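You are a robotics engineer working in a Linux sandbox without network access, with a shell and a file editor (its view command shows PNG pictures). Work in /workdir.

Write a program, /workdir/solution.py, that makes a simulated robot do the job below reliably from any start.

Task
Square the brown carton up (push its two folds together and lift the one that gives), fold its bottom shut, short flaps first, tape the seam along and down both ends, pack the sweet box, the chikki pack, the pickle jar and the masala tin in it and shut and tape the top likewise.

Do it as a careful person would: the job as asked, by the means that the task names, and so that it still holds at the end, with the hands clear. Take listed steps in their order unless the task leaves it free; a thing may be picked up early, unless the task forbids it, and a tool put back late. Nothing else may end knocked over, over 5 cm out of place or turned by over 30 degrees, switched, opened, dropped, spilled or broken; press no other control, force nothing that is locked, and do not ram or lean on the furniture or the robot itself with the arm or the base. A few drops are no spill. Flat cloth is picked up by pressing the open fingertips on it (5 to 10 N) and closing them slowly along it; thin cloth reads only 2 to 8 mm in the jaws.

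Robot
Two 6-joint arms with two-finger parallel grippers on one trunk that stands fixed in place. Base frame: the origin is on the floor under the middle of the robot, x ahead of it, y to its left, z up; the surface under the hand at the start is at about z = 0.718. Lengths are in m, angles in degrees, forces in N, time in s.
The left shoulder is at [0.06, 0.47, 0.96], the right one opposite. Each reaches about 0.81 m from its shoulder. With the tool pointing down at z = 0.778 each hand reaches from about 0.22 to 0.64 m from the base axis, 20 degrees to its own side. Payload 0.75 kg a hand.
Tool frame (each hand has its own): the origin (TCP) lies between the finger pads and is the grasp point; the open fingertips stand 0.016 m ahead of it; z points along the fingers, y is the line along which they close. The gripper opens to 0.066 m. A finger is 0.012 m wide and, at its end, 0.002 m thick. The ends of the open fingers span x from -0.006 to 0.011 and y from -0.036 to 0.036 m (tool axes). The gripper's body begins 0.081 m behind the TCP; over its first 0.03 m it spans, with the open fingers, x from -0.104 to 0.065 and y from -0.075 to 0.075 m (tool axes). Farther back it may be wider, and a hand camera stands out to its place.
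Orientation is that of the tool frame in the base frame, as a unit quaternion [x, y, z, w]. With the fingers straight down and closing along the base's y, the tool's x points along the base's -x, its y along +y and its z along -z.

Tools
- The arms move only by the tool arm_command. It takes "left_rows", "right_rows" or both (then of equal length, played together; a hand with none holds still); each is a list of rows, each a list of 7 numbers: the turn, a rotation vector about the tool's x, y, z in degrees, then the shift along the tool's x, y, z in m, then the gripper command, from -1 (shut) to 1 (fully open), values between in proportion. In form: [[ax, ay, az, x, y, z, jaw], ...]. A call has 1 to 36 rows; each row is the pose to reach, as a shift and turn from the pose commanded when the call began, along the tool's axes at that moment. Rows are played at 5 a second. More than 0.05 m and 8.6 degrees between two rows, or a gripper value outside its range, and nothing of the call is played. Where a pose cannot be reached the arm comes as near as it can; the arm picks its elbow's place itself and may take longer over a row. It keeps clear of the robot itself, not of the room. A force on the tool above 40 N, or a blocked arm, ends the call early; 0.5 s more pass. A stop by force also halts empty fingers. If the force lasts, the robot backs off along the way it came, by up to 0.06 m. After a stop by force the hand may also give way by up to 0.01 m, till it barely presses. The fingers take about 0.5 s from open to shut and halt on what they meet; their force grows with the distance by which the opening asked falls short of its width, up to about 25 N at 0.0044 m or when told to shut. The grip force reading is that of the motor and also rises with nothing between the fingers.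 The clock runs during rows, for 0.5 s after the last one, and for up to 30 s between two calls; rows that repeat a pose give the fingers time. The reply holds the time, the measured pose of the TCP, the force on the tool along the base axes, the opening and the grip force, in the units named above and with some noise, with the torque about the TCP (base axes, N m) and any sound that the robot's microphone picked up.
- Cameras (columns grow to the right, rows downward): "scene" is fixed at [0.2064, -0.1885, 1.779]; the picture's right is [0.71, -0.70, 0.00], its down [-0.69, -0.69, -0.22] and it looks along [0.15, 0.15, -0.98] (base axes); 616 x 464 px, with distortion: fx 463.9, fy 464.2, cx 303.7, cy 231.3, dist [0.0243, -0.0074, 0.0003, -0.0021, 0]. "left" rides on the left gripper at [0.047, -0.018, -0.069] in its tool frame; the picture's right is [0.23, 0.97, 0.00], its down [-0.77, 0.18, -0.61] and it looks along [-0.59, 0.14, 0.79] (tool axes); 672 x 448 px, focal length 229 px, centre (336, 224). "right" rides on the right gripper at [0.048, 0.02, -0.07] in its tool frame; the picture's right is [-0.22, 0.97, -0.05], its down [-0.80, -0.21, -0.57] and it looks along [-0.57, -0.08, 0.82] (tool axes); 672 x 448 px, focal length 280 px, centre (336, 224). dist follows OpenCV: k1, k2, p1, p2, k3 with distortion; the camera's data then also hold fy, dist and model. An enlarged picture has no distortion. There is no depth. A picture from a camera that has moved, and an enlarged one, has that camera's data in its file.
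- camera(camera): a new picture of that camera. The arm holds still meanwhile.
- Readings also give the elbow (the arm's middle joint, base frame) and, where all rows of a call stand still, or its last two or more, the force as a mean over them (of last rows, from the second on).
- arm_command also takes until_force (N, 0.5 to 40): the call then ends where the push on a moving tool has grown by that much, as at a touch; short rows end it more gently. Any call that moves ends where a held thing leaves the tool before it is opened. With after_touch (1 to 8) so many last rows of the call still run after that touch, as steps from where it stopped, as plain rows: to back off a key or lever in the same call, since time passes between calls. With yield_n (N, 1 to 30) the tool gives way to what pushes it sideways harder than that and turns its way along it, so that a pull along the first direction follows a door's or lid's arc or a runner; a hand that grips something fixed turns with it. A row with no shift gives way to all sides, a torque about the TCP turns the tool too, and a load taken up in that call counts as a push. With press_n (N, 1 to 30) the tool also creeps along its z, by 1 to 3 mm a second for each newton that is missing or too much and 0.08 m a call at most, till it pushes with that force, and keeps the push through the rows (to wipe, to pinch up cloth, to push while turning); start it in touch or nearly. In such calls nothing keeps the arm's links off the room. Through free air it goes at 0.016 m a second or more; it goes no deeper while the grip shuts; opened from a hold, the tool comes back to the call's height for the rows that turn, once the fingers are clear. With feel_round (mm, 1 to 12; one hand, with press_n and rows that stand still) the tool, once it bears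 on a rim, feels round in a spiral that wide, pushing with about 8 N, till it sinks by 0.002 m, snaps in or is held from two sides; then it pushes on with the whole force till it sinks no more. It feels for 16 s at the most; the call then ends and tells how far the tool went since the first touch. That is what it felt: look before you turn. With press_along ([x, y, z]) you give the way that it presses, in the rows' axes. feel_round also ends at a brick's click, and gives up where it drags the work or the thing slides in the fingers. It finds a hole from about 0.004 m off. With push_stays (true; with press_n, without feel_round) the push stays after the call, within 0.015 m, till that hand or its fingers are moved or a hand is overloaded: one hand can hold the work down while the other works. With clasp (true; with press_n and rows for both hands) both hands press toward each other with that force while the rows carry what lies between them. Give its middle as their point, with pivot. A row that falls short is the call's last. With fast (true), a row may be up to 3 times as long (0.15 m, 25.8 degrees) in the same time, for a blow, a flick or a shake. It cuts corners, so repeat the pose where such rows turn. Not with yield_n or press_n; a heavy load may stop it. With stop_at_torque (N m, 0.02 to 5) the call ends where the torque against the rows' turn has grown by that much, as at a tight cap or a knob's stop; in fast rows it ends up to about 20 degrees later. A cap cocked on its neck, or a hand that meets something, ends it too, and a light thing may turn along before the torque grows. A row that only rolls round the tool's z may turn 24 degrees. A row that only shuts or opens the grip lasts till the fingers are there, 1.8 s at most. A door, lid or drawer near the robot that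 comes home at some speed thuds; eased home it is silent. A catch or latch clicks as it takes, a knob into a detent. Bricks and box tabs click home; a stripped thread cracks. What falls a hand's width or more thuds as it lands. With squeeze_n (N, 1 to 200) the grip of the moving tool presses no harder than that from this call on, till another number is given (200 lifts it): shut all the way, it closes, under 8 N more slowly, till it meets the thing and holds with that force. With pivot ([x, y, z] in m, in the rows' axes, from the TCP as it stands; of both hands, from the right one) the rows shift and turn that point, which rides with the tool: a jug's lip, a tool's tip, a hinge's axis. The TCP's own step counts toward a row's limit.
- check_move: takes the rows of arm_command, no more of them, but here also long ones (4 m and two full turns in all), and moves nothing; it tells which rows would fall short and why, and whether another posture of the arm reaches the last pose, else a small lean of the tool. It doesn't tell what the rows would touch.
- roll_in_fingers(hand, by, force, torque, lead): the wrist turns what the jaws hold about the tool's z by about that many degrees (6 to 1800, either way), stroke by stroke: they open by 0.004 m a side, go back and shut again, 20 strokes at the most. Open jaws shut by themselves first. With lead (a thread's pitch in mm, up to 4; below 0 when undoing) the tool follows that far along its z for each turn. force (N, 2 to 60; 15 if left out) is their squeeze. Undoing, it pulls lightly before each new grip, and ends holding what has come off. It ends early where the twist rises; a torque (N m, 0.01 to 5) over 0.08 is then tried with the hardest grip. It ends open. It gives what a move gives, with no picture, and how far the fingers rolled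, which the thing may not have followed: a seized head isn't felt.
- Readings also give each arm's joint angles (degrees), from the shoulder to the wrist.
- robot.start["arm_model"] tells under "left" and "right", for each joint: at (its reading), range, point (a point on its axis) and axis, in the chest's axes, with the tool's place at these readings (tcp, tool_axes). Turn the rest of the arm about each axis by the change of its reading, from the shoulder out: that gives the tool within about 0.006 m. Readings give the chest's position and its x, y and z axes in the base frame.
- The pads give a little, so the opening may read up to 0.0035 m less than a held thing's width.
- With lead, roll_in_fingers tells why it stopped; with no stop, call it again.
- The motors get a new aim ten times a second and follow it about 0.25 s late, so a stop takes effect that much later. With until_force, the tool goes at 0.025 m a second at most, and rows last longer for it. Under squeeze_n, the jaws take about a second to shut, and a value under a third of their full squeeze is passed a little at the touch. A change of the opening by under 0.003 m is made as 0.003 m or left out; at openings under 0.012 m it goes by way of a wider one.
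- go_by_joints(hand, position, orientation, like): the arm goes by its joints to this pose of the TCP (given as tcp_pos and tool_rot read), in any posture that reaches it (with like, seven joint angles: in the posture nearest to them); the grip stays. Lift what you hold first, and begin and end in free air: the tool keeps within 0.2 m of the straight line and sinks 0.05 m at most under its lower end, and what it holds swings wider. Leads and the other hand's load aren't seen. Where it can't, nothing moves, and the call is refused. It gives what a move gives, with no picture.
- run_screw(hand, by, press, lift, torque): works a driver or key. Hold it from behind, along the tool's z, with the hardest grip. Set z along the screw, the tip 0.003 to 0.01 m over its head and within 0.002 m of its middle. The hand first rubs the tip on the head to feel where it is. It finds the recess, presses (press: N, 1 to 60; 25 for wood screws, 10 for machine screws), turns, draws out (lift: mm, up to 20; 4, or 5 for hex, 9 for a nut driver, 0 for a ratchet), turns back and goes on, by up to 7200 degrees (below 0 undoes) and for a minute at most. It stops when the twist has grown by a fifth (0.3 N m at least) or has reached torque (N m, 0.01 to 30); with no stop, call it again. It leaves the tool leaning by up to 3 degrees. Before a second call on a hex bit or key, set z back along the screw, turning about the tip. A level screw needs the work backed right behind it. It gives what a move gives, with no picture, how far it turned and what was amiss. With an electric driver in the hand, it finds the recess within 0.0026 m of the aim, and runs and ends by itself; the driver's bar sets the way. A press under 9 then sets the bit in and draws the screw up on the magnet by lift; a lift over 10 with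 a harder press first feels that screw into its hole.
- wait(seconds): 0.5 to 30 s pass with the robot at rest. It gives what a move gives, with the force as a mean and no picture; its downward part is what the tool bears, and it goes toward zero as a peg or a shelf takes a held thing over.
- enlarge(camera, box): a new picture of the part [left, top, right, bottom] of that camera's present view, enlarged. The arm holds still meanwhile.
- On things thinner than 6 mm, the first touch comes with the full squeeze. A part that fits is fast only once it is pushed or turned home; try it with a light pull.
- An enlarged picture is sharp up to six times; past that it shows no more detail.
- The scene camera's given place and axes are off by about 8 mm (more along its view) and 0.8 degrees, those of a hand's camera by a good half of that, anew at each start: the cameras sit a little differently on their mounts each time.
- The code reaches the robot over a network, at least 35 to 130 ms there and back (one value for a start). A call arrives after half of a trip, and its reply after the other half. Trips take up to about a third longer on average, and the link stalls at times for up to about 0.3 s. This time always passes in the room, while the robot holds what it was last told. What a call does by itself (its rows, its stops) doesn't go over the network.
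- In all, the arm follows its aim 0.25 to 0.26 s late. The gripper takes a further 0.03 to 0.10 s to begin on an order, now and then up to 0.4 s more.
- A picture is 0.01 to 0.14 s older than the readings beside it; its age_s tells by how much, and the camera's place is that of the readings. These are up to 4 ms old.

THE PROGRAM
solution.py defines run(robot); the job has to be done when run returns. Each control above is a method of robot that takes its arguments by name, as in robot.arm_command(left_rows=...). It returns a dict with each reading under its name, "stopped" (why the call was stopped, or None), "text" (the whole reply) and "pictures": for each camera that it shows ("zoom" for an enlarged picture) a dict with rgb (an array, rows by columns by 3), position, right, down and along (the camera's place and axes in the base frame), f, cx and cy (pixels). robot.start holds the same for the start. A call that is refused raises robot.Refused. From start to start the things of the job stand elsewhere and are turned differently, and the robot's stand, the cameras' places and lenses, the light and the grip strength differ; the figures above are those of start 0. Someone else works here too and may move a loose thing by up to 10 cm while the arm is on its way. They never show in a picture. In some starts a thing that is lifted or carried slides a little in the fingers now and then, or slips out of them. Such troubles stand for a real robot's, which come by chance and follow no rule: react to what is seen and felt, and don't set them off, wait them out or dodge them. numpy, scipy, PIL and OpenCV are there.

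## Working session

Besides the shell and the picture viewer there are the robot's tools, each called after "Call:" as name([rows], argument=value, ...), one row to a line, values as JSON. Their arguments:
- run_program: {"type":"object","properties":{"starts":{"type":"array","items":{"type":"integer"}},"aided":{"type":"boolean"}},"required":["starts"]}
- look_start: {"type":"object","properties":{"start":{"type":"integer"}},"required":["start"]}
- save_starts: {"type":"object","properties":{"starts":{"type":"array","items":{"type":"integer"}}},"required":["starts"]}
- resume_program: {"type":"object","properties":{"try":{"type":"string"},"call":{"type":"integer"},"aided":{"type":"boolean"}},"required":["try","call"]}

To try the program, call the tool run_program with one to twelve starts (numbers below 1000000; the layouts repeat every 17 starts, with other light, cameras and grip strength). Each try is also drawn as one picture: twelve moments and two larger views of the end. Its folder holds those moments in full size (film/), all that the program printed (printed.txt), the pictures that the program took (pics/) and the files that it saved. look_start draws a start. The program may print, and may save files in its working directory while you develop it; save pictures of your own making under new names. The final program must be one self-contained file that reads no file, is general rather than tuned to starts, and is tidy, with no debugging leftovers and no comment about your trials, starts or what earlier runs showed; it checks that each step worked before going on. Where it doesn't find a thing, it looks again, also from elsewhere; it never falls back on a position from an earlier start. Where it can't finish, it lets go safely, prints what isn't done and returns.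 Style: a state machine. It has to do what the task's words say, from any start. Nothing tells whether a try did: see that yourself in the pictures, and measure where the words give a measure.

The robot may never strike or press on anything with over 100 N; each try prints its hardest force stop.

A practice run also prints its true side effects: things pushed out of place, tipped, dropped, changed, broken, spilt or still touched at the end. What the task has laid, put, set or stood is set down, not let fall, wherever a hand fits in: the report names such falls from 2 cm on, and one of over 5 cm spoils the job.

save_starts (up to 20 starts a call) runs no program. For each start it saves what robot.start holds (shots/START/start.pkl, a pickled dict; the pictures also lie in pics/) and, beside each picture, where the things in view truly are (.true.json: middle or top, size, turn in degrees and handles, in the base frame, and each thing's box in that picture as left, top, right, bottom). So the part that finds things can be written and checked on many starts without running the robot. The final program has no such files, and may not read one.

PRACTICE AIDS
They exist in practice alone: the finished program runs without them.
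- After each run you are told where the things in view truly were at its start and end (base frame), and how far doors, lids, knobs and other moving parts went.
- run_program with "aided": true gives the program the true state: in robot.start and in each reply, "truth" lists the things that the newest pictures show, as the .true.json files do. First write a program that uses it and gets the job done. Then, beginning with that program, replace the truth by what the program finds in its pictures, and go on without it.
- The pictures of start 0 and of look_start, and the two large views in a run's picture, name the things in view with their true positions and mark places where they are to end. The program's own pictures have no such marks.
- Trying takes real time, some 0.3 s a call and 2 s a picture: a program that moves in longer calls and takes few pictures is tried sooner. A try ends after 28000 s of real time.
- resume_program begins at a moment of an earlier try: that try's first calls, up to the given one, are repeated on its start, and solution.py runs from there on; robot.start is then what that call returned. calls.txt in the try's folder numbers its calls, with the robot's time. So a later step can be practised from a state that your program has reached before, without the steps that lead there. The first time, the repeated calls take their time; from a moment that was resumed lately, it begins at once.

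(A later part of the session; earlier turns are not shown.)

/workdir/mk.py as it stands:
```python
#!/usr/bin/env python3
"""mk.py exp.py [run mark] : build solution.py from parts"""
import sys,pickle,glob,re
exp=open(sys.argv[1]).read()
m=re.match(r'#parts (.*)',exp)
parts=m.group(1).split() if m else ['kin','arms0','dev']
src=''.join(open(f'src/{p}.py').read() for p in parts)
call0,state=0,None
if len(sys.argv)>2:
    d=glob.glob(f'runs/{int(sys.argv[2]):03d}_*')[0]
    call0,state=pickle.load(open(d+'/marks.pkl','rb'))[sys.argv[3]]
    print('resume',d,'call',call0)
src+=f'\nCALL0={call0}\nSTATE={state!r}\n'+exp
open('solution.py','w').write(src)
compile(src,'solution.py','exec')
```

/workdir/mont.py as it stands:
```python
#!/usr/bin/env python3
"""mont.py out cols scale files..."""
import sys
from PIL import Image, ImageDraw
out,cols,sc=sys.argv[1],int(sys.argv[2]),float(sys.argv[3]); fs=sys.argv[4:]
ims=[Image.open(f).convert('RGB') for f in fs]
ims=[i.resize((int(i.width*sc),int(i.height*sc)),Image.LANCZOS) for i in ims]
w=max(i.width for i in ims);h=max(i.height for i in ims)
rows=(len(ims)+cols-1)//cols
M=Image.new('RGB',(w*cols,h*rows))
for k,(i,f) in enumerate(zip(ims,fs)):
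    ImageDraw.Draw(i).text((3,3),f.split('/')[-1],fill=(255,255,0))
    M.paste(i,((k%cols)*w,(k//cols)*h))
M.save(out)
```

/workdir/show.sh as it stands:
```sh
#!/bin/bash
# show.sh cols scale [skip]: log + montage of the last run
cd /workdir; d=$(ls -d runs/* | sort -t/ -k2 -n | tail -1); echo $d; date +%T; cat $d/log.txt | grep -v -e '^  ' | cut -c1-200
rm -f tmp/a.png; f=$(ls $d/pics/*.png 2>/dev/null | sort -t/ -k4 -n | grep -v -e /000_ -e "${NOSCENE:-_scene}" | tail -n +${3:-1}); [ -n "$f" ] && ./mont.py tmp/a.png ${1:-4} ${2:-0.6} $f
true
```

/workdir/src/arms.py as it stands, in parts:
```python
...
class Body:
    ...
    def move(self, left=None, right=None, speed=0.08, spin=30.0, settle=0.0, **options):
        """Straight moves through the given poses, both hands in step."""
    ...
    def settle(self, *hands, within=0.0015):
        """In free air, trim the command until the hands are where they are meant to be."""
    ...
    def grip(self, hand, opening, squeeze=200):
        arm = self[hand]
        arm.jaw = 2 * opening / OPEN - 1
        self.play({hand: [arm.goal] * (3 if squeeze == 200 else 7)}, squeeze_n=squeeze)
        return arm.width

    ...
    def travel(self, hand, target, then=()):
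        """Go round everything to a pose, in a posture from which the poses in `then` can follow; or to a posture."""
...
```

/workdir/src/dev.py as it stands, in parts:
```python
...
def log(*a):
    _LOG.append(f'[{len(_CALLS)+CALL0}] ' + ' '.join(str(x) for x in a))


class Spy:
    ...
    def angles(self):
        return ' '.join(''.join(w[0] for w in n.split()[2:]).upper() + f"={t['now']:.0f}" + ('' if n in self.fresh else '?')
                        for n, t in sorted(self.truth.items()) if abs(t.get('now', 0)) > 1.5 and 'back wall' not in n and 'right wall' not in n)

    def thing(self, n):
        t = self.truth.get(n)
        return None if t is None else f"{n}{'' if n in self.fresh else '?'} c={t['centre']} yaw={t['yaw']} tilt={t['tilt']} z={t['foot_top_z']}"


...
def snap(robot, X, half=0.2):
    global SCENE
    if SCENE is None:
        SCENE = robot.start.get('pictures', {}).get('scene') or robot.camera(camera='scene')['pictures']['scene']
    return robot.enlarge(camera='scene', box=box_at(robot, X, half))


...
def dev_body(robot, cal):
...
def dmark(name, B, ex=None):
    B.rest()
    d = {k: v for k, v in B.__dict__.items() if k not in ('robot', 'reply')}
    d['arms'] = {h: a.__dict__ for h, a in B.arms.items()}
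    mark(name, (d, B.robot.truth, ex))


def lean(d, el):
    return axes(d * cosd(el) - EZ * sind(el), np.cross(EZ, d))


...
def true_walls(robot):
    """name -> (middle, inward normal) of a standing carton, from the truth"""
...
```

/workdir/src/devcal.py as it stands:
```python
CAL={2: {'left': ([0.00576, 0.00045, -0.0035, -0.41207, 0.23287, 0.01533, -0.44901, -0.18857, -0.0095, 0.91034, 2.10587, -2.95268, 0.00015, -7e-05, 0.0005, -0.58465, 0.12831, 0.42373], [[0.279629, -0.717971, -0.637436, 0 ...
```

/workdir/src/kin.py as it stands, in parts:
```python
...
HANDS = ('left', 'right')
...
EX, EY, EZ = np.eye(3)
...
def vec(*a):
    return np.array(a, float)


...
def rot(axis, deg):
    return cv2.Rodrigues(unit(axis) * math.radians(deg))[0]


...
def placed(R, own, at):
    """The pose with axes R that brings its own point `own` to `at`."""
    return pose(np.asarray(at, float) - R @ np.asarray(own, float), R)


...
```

View /workdir/tmp/a.png

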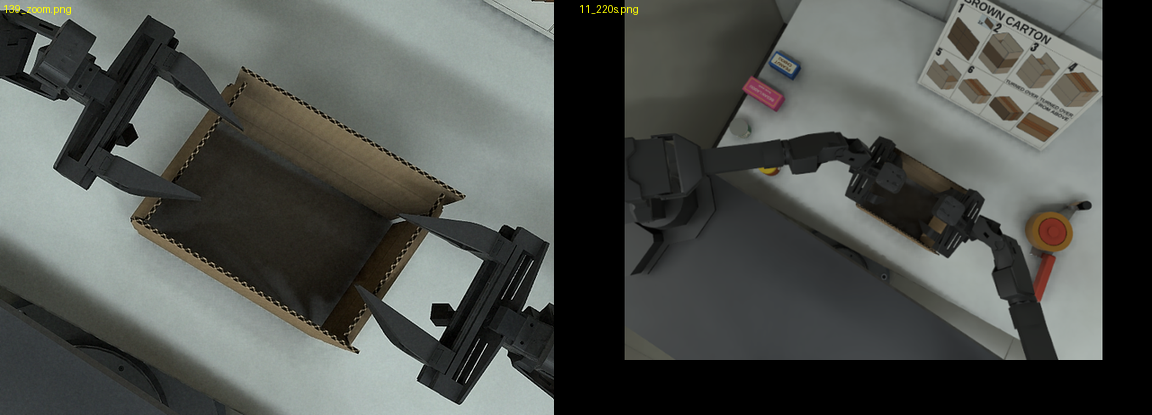

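```bash
cd /workdir && cat > exp/e19.py <<'EOF'
#parts kin vis arms dev devcal
def main(robot):
    cal=CAL[2]; B,ex=dev_body(robot,cal)
    def st(t): log(t,robot.angles(),robot.thing('brown carton')[12:-16],[((B[h].tool-B[h].aim)[:3,3]*1000).round().tolist() for h in HANDS])
    c,W=true_walls(robot)
    x=rot(EZ,-88)@EX
    def P(s,X,z,el):
        n=x*s
        return placed(lean(n,el),vec(0.0093,0,0.016),c-n*0.112+EZ*0.0518+n*X/1000+EZ*z/1000)
    steps=[(-12,105,-17),(22,89,-17),(42,76,-17),(55,55,-10),(55,35,5),(52,15,18),(48,-2,28),(42,-5,50),(42,30,50),(42,60,50),(42,-5,50),(37,-14,54),(32,-24,57),(26,-32,60),(22,-40,62),(40,0,52),(40,30,45)]
    for h,s in (('left',1),('right',-1)):
        B.grip(h,0.066); B.travel(h,P(s,*steps[0]),[P(s,*a) for a in steps]); B.settle(h)
    for a in steps[1:]:
        B.move(left=P(1,*a),right=P(-1,*a),speed=0.03,spin=20); st(a)
        if a[1]==-32: snap(robot,c)
    B.move(left=P(1,0,110,40),right=P(-1,0,110,40)); snap(robot,c); robot.camera(camera='left')
    dmark('short',B,c)
EOF
./mk.py exp/e19.py 25 stood; python3 dry.py
```

```text
resume runs/025_start2 call 96
dry ok
```

Call:
resume_program(try="025_start2", call=96, aided=true)

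```text
start 2: the program ran to its end; ended at 220 s after 15 calls; force stops 1, the hardest at 40 N; side effects: carton left bottom is still touched; carton right bottom is still touched; picture: runs/035_start2/film.png
truly, at the start (base frame, m): brown carton middle [0.467, -0.07, 0.713], turned -84.0 degrees; sweet box middle [0.398, 0.142, 0.728], turned 170.0 degrees; brown carton inside top [0.418, -0.075, 0.79], turned -84.0 degrees; chikki pack middle [0.403, 0.253, 0.725], turned 167.0 degrees; pickle jar middle [0.271, 0.347, 0.74], turned 69.0 degrees; masala tin middle [0.287, 0.13, 0.734], turned -77.0 degrees; brown carton front bottom flap middle [0.374, -0.079, 0.713], turned to 0.0 degrees (shut 90.0, open 0.0); brown carton left bottom flap middle [0.374, -0.044, 0.719], turned to 0.0 degrees (shut 90.0, open 0.0); brown carton back bottom flap middle [0.388, -0.229, 0.722], turned to 0.0 degrees (shut 90.0, open 0.0); brown carton left wall middle [0.464, -0.035, 0.719], turned to 2.0 degrees (shut 90.0, open 0.0); brown carton back wall middle [0.482, -0.22, 0.722], turned to 178.0 degrees (shut 90.0, open 0.0); brown carton left top flap middle [0.553, -0.027, 0.719], turned to 0.0 degrees (shut 90.0, open 0.0); brown carton front top flap middle [0.561, -0.061, 0.713], turned to 0.0 degrees (shut 90.0, open 0.0); brown carton back top flap middle [0.575, -0.21, 0.722], turned to 0.0 degrees (shut 90.0, open 0.0); red tape gun middle [0.501, -0.437, 0.74], turned 9.0 degrees
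truly, at the end (base frame, m): brown carton middle [0.309, -0.034, 0.843], turned -89.0 degrees; sweet box middle [0.442, 0.485, 0.728], turned 90.0 degrees; brown carton inside top [0.386, -0.033, 0.892], turned -89.0 degrees; chikki pack middle [0.55, 0.484, 0.725], turned 90.0 degrees; pickle jar middle [0.271, 0.347, 0.74], turned 69.0 degrees; masala tin middle [0.317, 0.482, 0.734], turned -47.0 degrees; brown carton left bottom flap middle [0.381, 0.047, 0.925], turned to 36.9 degrees (shut 90.0, open 0.0); brown carton right bottom flap middle [0.391, -0.127, 0.922], turned to 43.5 degrees (shut 90.0, open 0.0); brown carton back bottom flap middle [0.465, -0.049, 0.936], turned to -3.5 degrees (shut 90.0, open 0.0); brown carton front bottom flap middle [0.308, -0.034, 0.936], turned to -2.3 degrees (shut 90.0, open 0.0); brown carton right wall middle [0.388, -0.154, 0.843], turned to 82.9 degrees (shut 90.0, open 0.0); brown carton left wall middle [0.384, 0.07, 0.843], turned to 82.9 degrees (shut 90.0, open 0.0); brown carton back wall middle [0.462, -0.049, 0.843], turned to 97.1 degrees (shut 90.0, open 0.0); brown carton right top flap middle [0.388, -0.154, 0.753], turned to -0.0 degrees (shut 90.0, open 0.0); brown carton left top flap middle [0.384, 0.07, 0.753], turned to 0.0 degrees (shut 90.0, open 0.0); brown carton back top flap middle [0.463, -0.049, 0.749], turned to -1.4 degrees (shut 90.0, open 0.0)
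truly, parts that move: brown carton front bottom flap turns from 90 (shut) to 0 (open) degrees: 0 at the start, -4 to 0.2 on the way, -2.3 at the end; brown carton left bottom flap turns from 90 (shut) to 0 (open) degrees: 0 at the start, 0 to 42.1 on the way, 36.9 at the end; brown carton back bottom flap turns from 90 (shut) to 0 (open) degrees: 0 at the start, -4.3 to 0 on the way, -3.5 at the end; brown carton left wall turns from 90 (shut) to 0 (open) degrees: 2 at the start, 2 to 82.9 on the way, 82.9 at the end; brown carton back wall turns from 90 (shut) to 0 (open) degrees: 178 at the start, 97.1 to 178 on the way, 97.1 at the end; brown carton left top flap turns from 90 (shut) to 0 (open) degrees: 0 at the start, 0 to 0 on the way, 0 at the end; brown carton front top flap turns from 90 (shut) to 0 (open) degrees: 0 at the start, -0.3 to 5.3 on the way, 5.3 at the end; brown carton back top flap turns from 90 (shut) to 0 (open) degrees: 0 at the start, -2 to 1.4 on the way, -1.4 at the end
ow 11 (right hand): the force on the tool passed its limit at 40 N (the readings are from after the stop); the commanded pose is now the measured one
```

```bash
cd /workdir && ./show.sh 3 0.7
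```

```text
runs/035_start2
10:32:00
[102] (22, 89, -17) LW=82 RBF=3  c=[0.313, -0.032, 0.843] yaw=-88.0 tilt=90  [[-0.0, 1.0, -1.0], [1.0, -2.0, 2.0]]
[103] (42, 76, -17) LBF=16 LW=82 RBF=16  c=[0.314, -0.032, 0.843] yaw=-88.0 tilt=90  [[-1.0, 0.0, 10.0], [4.0, -4.0, 11.0]]
[104] (55, 55, -10) FBF=-2 LBF=30 LW=82 RBF=26  c=[0.314, -0.032, 0.843] yaw=-88.0 tilt=90  [[-2.0, -2.0, 18.0], [6.0, -3.0, 23.0]]
[105] (55, 35, 5) BBF=-2 FBF=-3 LBF=33 LW=82 RBF=30  c=[0.313, -0.032, 0.843] yaw=-88.0 tilt=90  [[-2.0, -4.0, 29.0], [6.0, 2.0, 35.0]]
[106] (52, 15, 18) BBF=-3 FBF=-3 LBF=36 LW=82 RBF=36  c=[0.313, -0.032, 0.843] yaw=-88.0 tilt=90  [[-3.0, -10.0, 42.0], [6.0, 10.0, 46.0]]
[107] (48, -2, 28) BBF=-4 BTF=-2 FBF=-4 LBF=40 LW=82 RBF=41  c=[0.31, -0.032, 0.843] yaw=-88.0 tilt=90  [[-6.0, -17.0, 53.0], [4.0, 18.0, 55.0]]
[108] (42, -5, 50) BBF=-4 BTF=-2? FBF=-4 FTF=5 LBF=42 LW=82 RBF=43  c=[0.307, -0.034, 0.842] yaw=-89.0 tilt=90  [[-8.0, -21.0, 49.0], [1.0, 22.0, 52.0]]
[109] (42, 30, 50) BTF=-2? FTF=5 LBF=31 LW=83 RBF=31  c=[0.307, -0.034, 0.842] yaw=-89.0 tilt=90  [[-7.0, -9.0, 23.0], [-2.0, 11.0, 27.0]]
[110] (42, 60, 50) FTF=5? LBF=22 LW=83 RBF=21  c=[0.308, -0.034, 0.843] yaw=-89.0 tilt=90  [[-4.0, -1.0, 0.0], [-2.0, 1.0, 2.0]]
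[111] TEXT stops so far: 1, the hardest at 40 N
[111] TEXT stopped in row 11 (right hand): the force on the tool passed its limit at 40 N (the readings are from after the stop); the commanded pose is now the measured one
[111] Traceback (most recent call last):
<run_path>.Trouble: a move was stopped: stopped in row 11 (right hand): the force on the tool passed its limit at 40 N (the readings are from after the stop); the commanded pose is now the measured on
```

```bash
cd /workdir && ls && wc -l src/*.py exp/*.py
```

```text
dry.py
dv.py
exp
mk.py
mont.py
pics
runs
shots
show.sh
solution.py
src
start0
tmp
tr.py
  308 src/arms.py
   66 src/arms0.py
  189 src/dev.py
    2 src/devcal.py
  136 src/kin.py
  193 src/vis.py
   26 exp/e1.py
   28 exp/e10.py
   21 exp/e11.py
   28 exp/e12.py
   15 exp/e13.py
   44 exp/e14.py
   20 exp/e15.py
   39 exp/e16.py
   26 exp/e17.py
   16 exp/e18.py
   17 exp/e19.py
   28 exp/e2.py
   27 exp/e3.py
   30 exp/e4.py
   37 exp/e5.py
   31 exp/e6.py
   31 exp/e7.py
   28 exp/e8.py
   29 exp/e9.py
 1415 total
```

```bash
cd /workdir && cat src/kin.py src/arms.py
```

```text
import math

import cv2
import numpy as np
from scipy import ndimage, optimize
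from scipy.spatial.transform import Rotation

HANDS = ('left', 'right')
SIDE = {'left': 1.0, 'right': -1.0}
EX, EY, EZ = np.eye(3)


# ---------------------------------------------------------------- geometry

def vec(*a):
    return np.array(a, float)


def unit(v):
    v = np.asarray(v, float)
    return v / np.linalg.norm(v)


def sind(a):
    return math.sin(math.radians(a))


def cosd(a):
    return math.cos(math.radians(a))


def wrap(a):
    return (a + 180.0) % 360.0 - 180.0


def heading(v):
    return math.degrees(math.atan2(v[1], v[0]))


def rot(axis, deg):
    return cv2.Rodrigues(unit(axis) * math.radians(deg))[0]


def rotvec(R):
    return Rotation.from_matrix(R).as_rotvec(degrees=True)


def pose(p=(0, 0, 0), R=None):
    T = np.eye(4)
    T[:3, 3] = p
    if R is not None:
        T[:3, :3] = R
    return T


def inv(T):
    return pose(-T[:3, :3].T @ T[:3, 3], T[:3, :3].T)


def apply(T, pts):
    return np.asarray(pts, float) @ T[:3, :3].T + T[:3, 3]


def shifted(T, d):
    return pose(T[:3, 3] + d, T[:3, :3])


def turned(T, point, axis, deg):
    R = rot(axis, deg)
    return pose(point + R @ (T[:3, 3] - point), R @ T[:3, :3])


def axes(z, y):
    """Tool axes with the fingers along z, closing as nearly along y as can be."""
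    z = unit(z)
    y = unit(y - z * np.dot(y, z))
    return np.column_stack([np.cross(y, z), y, z])


def placed(R, own, at):
    """The pose with axes R that brings its own point `own` to `at`."""
    return pose(np.asarray(at, float) - R @ np.asarray(own, float), R)


def gap(A, B):
    """Distance and angle between two poses."""
    return np.linalg.norm(A[:3, 3] - B[:3, 3]), np.linalg.norm(rotvec(A[:3, :3].T @ B[:3, :3]))


def blend(A, B, t):
    r = np.radians(rotvec(A[:3, :3].T @ B[:3, :3])) * t
    return pose(A[:3, 3] * (1 - t) + B[:3, 3] * t, A[:3, :3] @ cv2.Rodrigues(r)[0])


# ---------------------------------------------------------------- kinematics

UPPER_ARM, FOREARM, HAND_LEN, ELBOW_SKEW = 0.30594, 0.3, 0.2, 11.31
JOINT_LO = vec(-175, -104, 2, -175, -105, -175)
JOINT_HI = vec(175, 70, 178, 175, 126, 175)


def shoulder(hand):
    return vec(0.06, 0.47 * SIDE[hand], 0.96)


def forward(hand, q):
    """Tool pose, elbow and wrist for six joint angles."""
    s = SIDE[hand]
    R = rot(EZ, -s * q[0])
    elbow = shoulder(hand) + R @ rot(EY, q[1] + ELBOW_SKEW) @ EZ * UPPER_ARM
    R = R @ rot(EY, q[1] + q[2])
    wrist = elbow + R @ EZ * FOREARM
    R = R @ rot(EZ, -s * q[3]) @ rot(EY, q[4]) @ rot(EZ, -s * q[5])
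    return pose(wrist + R @ EZ * HAND_LEN, R), elbow, wrist


def postures(hand, T):
    """The two elbow-up joint solutions for a tool pose (none if it is out of reach)."""
    s = SIDE[hand]
    w = T[:3, 3] - T[:3, 2] * HAND_LEN - shoulder(hand)
    d = np.linalg.norm(w)
    if not 0.05 < d < UPPER_ARM + FOREARM - 1e-4:
        return []
    lift = math.degrees(math.acos((UPPER_ARM ** 2 + d * d - FOREARM ** 2) / (2 * UPPER_ARM * d)))
    bend = 180 - math.degrees(math.acos((UPPER_ARM ** 2 + FOREARM ** 2 - d * d) / (2 * UPPER_ARM * FOREARM)))
    upper = math.degrees(math.atan2(math.hypot(w[0], w[1]), w[2])) - lift
    M = (rot(EZ, heading(w)) @ rot(EY, upper + bend)).T @ T[:3, :3]
    b = math.degrees(math.acos(max(-1.0, min(1.0, M[2, 2]))))
    a, c = heading(M[:2, 2]), heading((-M[2, 0], M[2, 1]))
    arm = [-s * heading(w), upper - ELBOW_SKEW, bend + ELBOW_SKEW]
    return [vec(*arm, wrap(-s * a), b, wrap(-s * c)), vec(*arm, wrap(180 - s * a), -b, wrap(180 - s * c))]


def slack(q):
    """Degrees to the nearest joint limit."""
    return min((q - JOINT_LO).min(), (JOINT_HI - q).min())


# ---------------------------------------------------------------- the arms

class Trouble(Exception):
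    """A step did not go as planned."""


TIP = vec(0.004, 0.0, 0.016)
OPEN = 0.066
STIFFNESS = vec(150, 115, 300, 25, 70, 10)
PLATFORM = (pose((-0.1, 0, 0.81)), vec(0.28, 0.61, 0.025))


def twist(p):
    return pose(p[:3], cv2.Rodrigues(np.radians(p[3:6]))[0])


def hand_balls(width):
    """Balls (x, y, z, radius) that fill the gripper, in the tool's axes."""
    balls = [(0.054, 0, -0.082, 0.017), (0.03, 0, -0.09, 0.012), (-0.03, 0, -0.1, 0.016), (-0.055, 0, -0.125, 0.018),
             (-0.075, 0, -0.122, 0.026), (-0.097, 0, -0.113, 0.026), (0, 0, -0.125, 0.034), (0, 0, -0.16, 0.034)]
    balls += [(0, y, -0.092, 0.024) for y in (-0.058, -0.03, 0, 0.03, 0.058)]
    finger = [(0.004, 0.001, 0.012, 0.004), (0.004, 0.004, 0.001, 0.008), (0.003, 0.008, -0.013, 0.011),
              (0.01, 0.012, -0.03, 0.011), (-0.007, 0.012, -0.03, 0.011), (0.016, 0.016, -0.053, 0.015), (-0.015, 0.016, -0.055, 0.015)]
    return np.array(balls + [(x, s * (y + width / 2), z, r) for x, y, z, r in finger for s in (1, -1)])


def box_gap(balls, box):
    """The least distance from balls to a box, given as its pose and half sizes."""
    d = np.abs((balls[:, :3] - box[0][:3, 3]) @ box[0][:3, :3]) - box[1]
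    return (np.linalg.norm(np.maximum(d, 0), axis=1) + np.minimum(d.max(1), 0) - balls[:, 3]).min()


def ball_gap(a, b):
    return (np.linalg.norm(a[:, None, :3] - b[:, :3], axis=2) - a[:, None, 3] - b[:, 3]).min()


class Arm:
    """One arm: its readings, how it truly stands, and how it answers a command."""

    def __init__(self, hand):
        self.hand = hand
        self.calibrate(np.zeros(18))
        self.mount = None
        self.jaw = 1.0
        self.way = np.zeros(6)
        self.trim = np.zeros(6)
        self.weight = (0.0, np.zeros(3))
        self.push = (np.zeros(3), TIP)
        self.held = np.zeros((0, 4))
        self.sure = False

    def calibrate(self, p):
        at = pose(shoulder(self.hand))
        self.base, self.zero, self.flange = at @ twist(p[:6]) @ inv(at), p[6:12], twist(p[12:18])

    def read(self, reply):
        h = self.hand
        self.q = np.delete(np.asarray(reply[h + '_joint angles'], float), 2)
        self.reading = pose(reply[h + '_tcp_pos'], Rotation.from_quat(reply[h + '_tool_rot']).as_matrix())
        self.force = np.asarray(reply.get(h + '_mean force', reply[h + '_wrist_force']), float)
        self.width = reply[h + '_grip_width']

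    def tool_at(self, q):
        return self.base @ forward(self.hand, q + self.zero)[0] @ self.flange

    @property
    def tool(self):
        """Where the tool truly is."""
        rest = inv(forward(self.hand, self.q)[0]) @ self.reading
        return self.base @ forward(self.hand, self.q + self.zero)[0] @ rest @ self.flange

    @property
    def aim(self):
        """Where the tool is meant to be."""
        return self.tool_at(self.goal)

    def solutions(self, T):
        found = postures(self.hand, inv(self.base) @ T @ inv(self.flange))
        return [q - self.zero for q in found if slack(q - self.zero) > 1.5 and q[2] > 20]

    def follow(self, poses, q):
        """The joint path through poses from q on, or None where the arm can't keep to it."""
        path = []
        for T in poses:
            found = self.solutions(T)
            if not found:
                return None
            near = min(found, key=lambda s: np.abs(s - q).sum())
            if np.abs(near - q).max() > 45:
                return None
            path.append(q := near)
        return path

    def balls(self, q, width=None):
        T, elbow, wrist = forward(self.hand, q + self.zero)
        own = np.vstack([hand_balls(self.width if width is None else width), self.held])
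        links = [(*(elbow + (wrist - elbow) * t), r) for t, r in ((0, 0.055), (0.2, 0.04), (0.4, 0.03), (0.6, 0.035), (0.8, 0.042), (1, 0.042))]
        balls = np.vstack([np.c_[apply(T, own[:, :3]), own[:, 3]], links])
        balls[:, :3] = apply(self.base, balls[:, :3])
        return balls

    def order(self, q):
        """The pose to command so that the soft, rubbing joints come to q, bearing the load and the push."""
        self.way = np.clip(self.way + (q - self.goal) / 0.15, -1, 1)
        self.trim *= math.exp(-np.abs(q - self.goal).max() / 25)
        self.goal = q
        T, elbow, wrist = forward(self.hand, q)
        top, side = shoulder(self.hand), SIDE[self.hand]
        out = rot(EZ, -side * q[0]) @ EX
        fore = unit(wrist - elbow)
        pitch = np.cross(EZ, out)
        lever = out @ (elbow - top + 0.65 * (wrist - elbow) + 0.06 * T[:3, 2])
        sag = vec(0, 3.7 * lever, 1.0 * out @ (wrist - elbow), 0, 0.2 * out @ T[:3, 2], 0)
        rub = vec(0.14, 0.29 + 2.1 * abs(lever), 0.33, 0.15, 0.25, 0.1)
        joints = zip((-side * EZ, pitch, pitch, -side * fore, rot(fore, -side * q[3]) @ pitch, -side * T[:3, 2]),
                     (top, top, elbow, wrist, wrist, wrist))
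        efforts = [(self.weight[0] * EZ, apply(T, self.weight[1])), (self.push[0], apply(T, self.push[1]))]
        torque = np.array([sum(axis @ np.cross(at - point, force) for force, at in efforts) for axis, point in joints])
        return forward(self.hand, q - sag + rub * self.way + self.trim + np.degrees(torque / STIFFNESS))[0]


class Body:
    """Both arms, moved in true base coordinates."""

    def __init__(self, robot):
        self.robot = robot
        self.arms = {h: Arm(h) for h in HANDS}
        self.table = 0.735
        self.things = {}
        self.take(robot.start)
        for arm in self.arms.values():
            self.guess_command(arm)

    def __getitem__(self, hand):
        return self.arms[hand]

    def take(self, reply):
        self.reply = reply
        for arm in self.arms.values():
            arm.read(reply)

    @staticmethod
    def guess_command(arm):
        arm.goal, arm.way, arm.trim, arm.sure = arm.q, np.zeros(6), np.zeros(6), False
        arm.push = (np.zeros(3), TIP)
        arm.command = arm.order(arm.q)

    def rest(self, seconds=0.5):
        self.take(self.robot.wait(seconds=seconds))

    def play(self, paths, opening=None, **options):
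        """Send joint paths of equal length, one row for each posture unless the step is too long."""
        orders = {h: [self[h].command] + [self[h].order(q) for q in path] for h, path in paths.items()}
        rows = {h: [] for h in paths}
        for i in range(len(next(iter(paths.values())))):
            gaps = [gap(o[i], o[i + 1]) for o in orders.values()]
            n = max(1, *(math.ceil(max(d / 0.048, a / 8.3)) for d, a in gaps))
            for h, o in orders.items():
                rows[h] += [blend(o[i], o[i + 1], (k + 1) / n) for k in range(n)]
        count = len(next(iter(rows.values())))
        size = math.ceil(count / math.ceil(count / 36))
        jaws = {h: np.linspace(self[h].jaw, self[h].jaw if opening is None else 2 * opening / OPEN - 1, count + 1)[1:] for h in rows}
        for first in range(0, count, size):
            args = {}
            for h in rows:
                steps = [inv(self[h].command) @ T for T in rows[h][first:first + size]]
                args[h + '_rows'] = [np.r_[rotvec(D[:3, :3]), D[:3, 3], jaw].tolist() for D, jaw in zip(steps, jaws[h][first:])]
                self[h].jaw = args[h + '_rows'][-1][6]
            self.take(self.robot.arm_command(**args, **options))
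            for h in rows:
                self[h].command = rows[h][first:first + size][-1]
            if self.reply['stopped']:
                for h in rows:
                    self.guess_command(self[h])
                    self[h].command = self[h].reading
                raise Trouble('a move was stopped: ' + str(self.reply['stopped']))

    def move(self, left=None, right=None, speed=0.08, spin=30.0, settle=0.0, **options):
        """Straight moves through the given poses, both hands in step."""
        ways = {h: [p] if isinstance(p, np.ndarray) else list(p) for h, p in zip(HANDS, (left, right)) if p is not None}
        legs = max(map(len, ways.values()))
        ways = {h: [self[h].aim] + w + w[-1:] * (legs - len(w)) for h, w in ways.items()}
        poses = {h: [] for h in ways}
        for i in range(legs):
            n = max(1, *(math.ceil(5 * max(d / speed, a / spin) - 0.2) for d, a in (gap(w[i], w[i + 1]) for w in ways.values())))
            for h, w in ways.items():
                poses[h] += [blend(w[i], w[i + 1], (k + 1) / n) for k in range(n)]
        paths = {h: self[h].follow(p, self[h].goal) for h, p in poses.items()}
        for h, path in paths.items():
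            if path is None:
                raise Trouble(f'the {h} hand cannot reach along its path')
        self.play(paths, **options)
        if settle:
            self.settle(*ways, within=settle)

    def settle(self, *hands, within=0.0015):
        """In free air, trim the command until the hands are where they are meant to be."""
        for _ in range(3):
            off = [h for h in hands if gap(self[h].tool, self[h].aim)[0] > within]
            if not off:
                break
            for h in off:
                arm = self[h]
                path = arm.follow([arm.tool], arm.q)
                miss = arm.goal - (path[0] if path and abs(arm.q[4]) > 10 else arm.q)
                arm.way = np.where(np.abs(miss) > 0.12, np.sign(miss), arm.way)
                arm.trim = np.clip(arm.trim + 0.8 * miss * (np.abs(miss) > 0.12), -2, 2)
            self.play({h: [self[h].goal] * 2 for h in off})

    def grip(self, hand, opening, squeeze=200):
        arm = self[hand]
        arm.jaw = 2 * opening / OPEN - 1
        self.play({hand: [arm.goal] * (3 if squeeze == 200 else 7)}, squeeze_n=squeeze)
        return arm.width

    def press(self, hand, force, at=TIP, rows=3):
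        """Lean on what the tool's point `at` touches with about this force, until told otherwise."""
        arm = self[hand]
        arm.push = (np.asarray(force, float), np.asarray(at, float))
        self.play({hand: [arm.goal] * rows})

    def room(self, hand, q, width=None, skip=()):
        """The least distance between the arm in posture q and everything else."""
        balls = self[hand].balls(q, width)
        other = self[HANDS[hand == 'left']]
        gaps = [box_gap(balls, box) for name, box in self.things.items() if name not in skip]
        gaps.append(box_gap(balls, PLATFORM) - 0.005)
        if 'table' not in skip:
            gaps.append((balls[:, 2] - balls[:, 3]).min() - self.table)
        if 'arm' not in skip:
            gaps.append(ball_gap(balls, other.balls(other.goal)) - 0.01)
        return min(gaps)

    def route(self, hand, goal, margin=0.03):
        """Postures between which the arm can swing freely, from where it is to the goal."""
        start = self[hand].goal
        ends = [(q, min(self.room(hand, q), margin) - 0.003) for q in (start, goal)]

        def free(a, b):
            n = math.ceil(np.abs((b - a) * (1, 1, 1, 0.4, 0.5, 0.4)).max() / 2.5)
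            for k in sorted(range(1, n + 1), key=lambda k: -(k & -k)):
                q = a + (b - a) * k / n
                if self.room(hand, q) < min(margin, *(room + 0.0008 * np.abs(q - end).max() for end, room in ends)):
                    return False
            return True

        if free(start, goal):
            return [start, goal]
        rng = np.random.default_rng(0)
        reached = ([[start]], [[goal]])
        for attempt in range(900):
            side = attempt % 2
            way = reached[side][rng.integers(len(reached[side])) if attempt > 60 else 0]
            toward = (goal, start)[side] - way[-1]
            q = way[-1] + toward * rng.uniform(0, 0.7) + rng.normal(0, 1, 6) * vec(10, 8, 10, 15, 15, 15) * min(0.3 + attempt / 80, 2.5)
            q[1] -= rng.uniform(0, 25)
            q = np.clip(q, np.maximum(JOINT_LO + 5, vec(-60, -45, 25, -175, -175, -175)), np.minimum(JOINT_HI - 5, vec(95, 65, 150, 175, 175, 175)))
            if not free(way[-1], q):
                continue
            reached[side].append(way + [q])
            for rest in sorted(reached[1 - side], key=lambda w: np.abs(w[-1] - q).sum())[:3]:
                if free(q, rest[-1]):
                    whole = (way + [q] + rest[::-1])[::1 - 2 * side]
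                    short = [0]
                    while short[-1] < len(whole) - 1:
                        i = short[-1]
                        short.append(next(j for j in range(len(whole) - 1, i, -1) if j == i + 1 or free(whole[i], whole[j])))
                    return [whole[i] for i in short]
        raise Trouble(f'no free way for the {hand} arm')

    def posture_for(self, hand, poses):
        """The joint path through these poses that suits the arm best, or None."""
        arm = self[hand]
        fine = [poses[0]]
        for A, B in zip(poses, poses[1:]):
            d, a = gap(A, B)
            n = max(1, math.ceil(max(d / 0.02, a / 8)))
            fine += [blend(A, B, (k + 1) / n) for k in range(n)]
        paths = [p for p in (arm.follow(fine, q) for q in arm.solutions(poses[0])) if p]
        return min(paths, key=lambda p: np.abs(p[0] - arm.goal).sum() + 2 * abs(p[0][3]), default=None)

    def travel(self, hand, target, then=()):
        """Go round everything to a pose, in a posture from which the poses in `then` can follow; or to a posture."""
        arm = self[hand]
        if target.ndim == 2:
            path = self.posture_for(hand, [target, *then])
            if path is None:
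                raise Trouble(f'the {hand} hand cannot reach its work')
            target = path[0]
        if not arm.sure and self.room(hand, arm.goal) > 0.02:
            T = arm.order(arm.goal)
            self.take(self.robot.go_by_joints(hand=hand, position=T[:3, 3].tolist(), like=np.insert(arm.goal, 2, 0).tolist(),
                                              orientation=Rotation.from_matrix(T[:3, :3]).as_quat().tolist()))
            arm.command, arm.sure = T, True
        stops = self.route(hand, target)
        pace = 0.6 if len(arm.held) else 1.0
        path = []
        for a, b in zip(stops, stops[1:]):
            probes = [forward(hand, a + (b - a) * k / 6)[0] for k in range(7)]
            worst = max(max(d / 0.044, t / 7.8) for d, t in map(gap, probes, probes[1:]))
            n = max(1, math.ceil(max(6 * worst, np.abs(b - a).max() / 10) / pace))
            path += [a + (b - a) * k / n for k in [0.4, *range(1, n), n - 0.3, n]]
        self.play({hand: path + path[-1:]})
        if np.abs(arm.q - arm.goal).max() > 12 or gap(arm.tool, arm.aim)[0] > 0.025:
            self.guess_command(arm)
            raise Trouble(f'the {hand} arm did not arrive')
```

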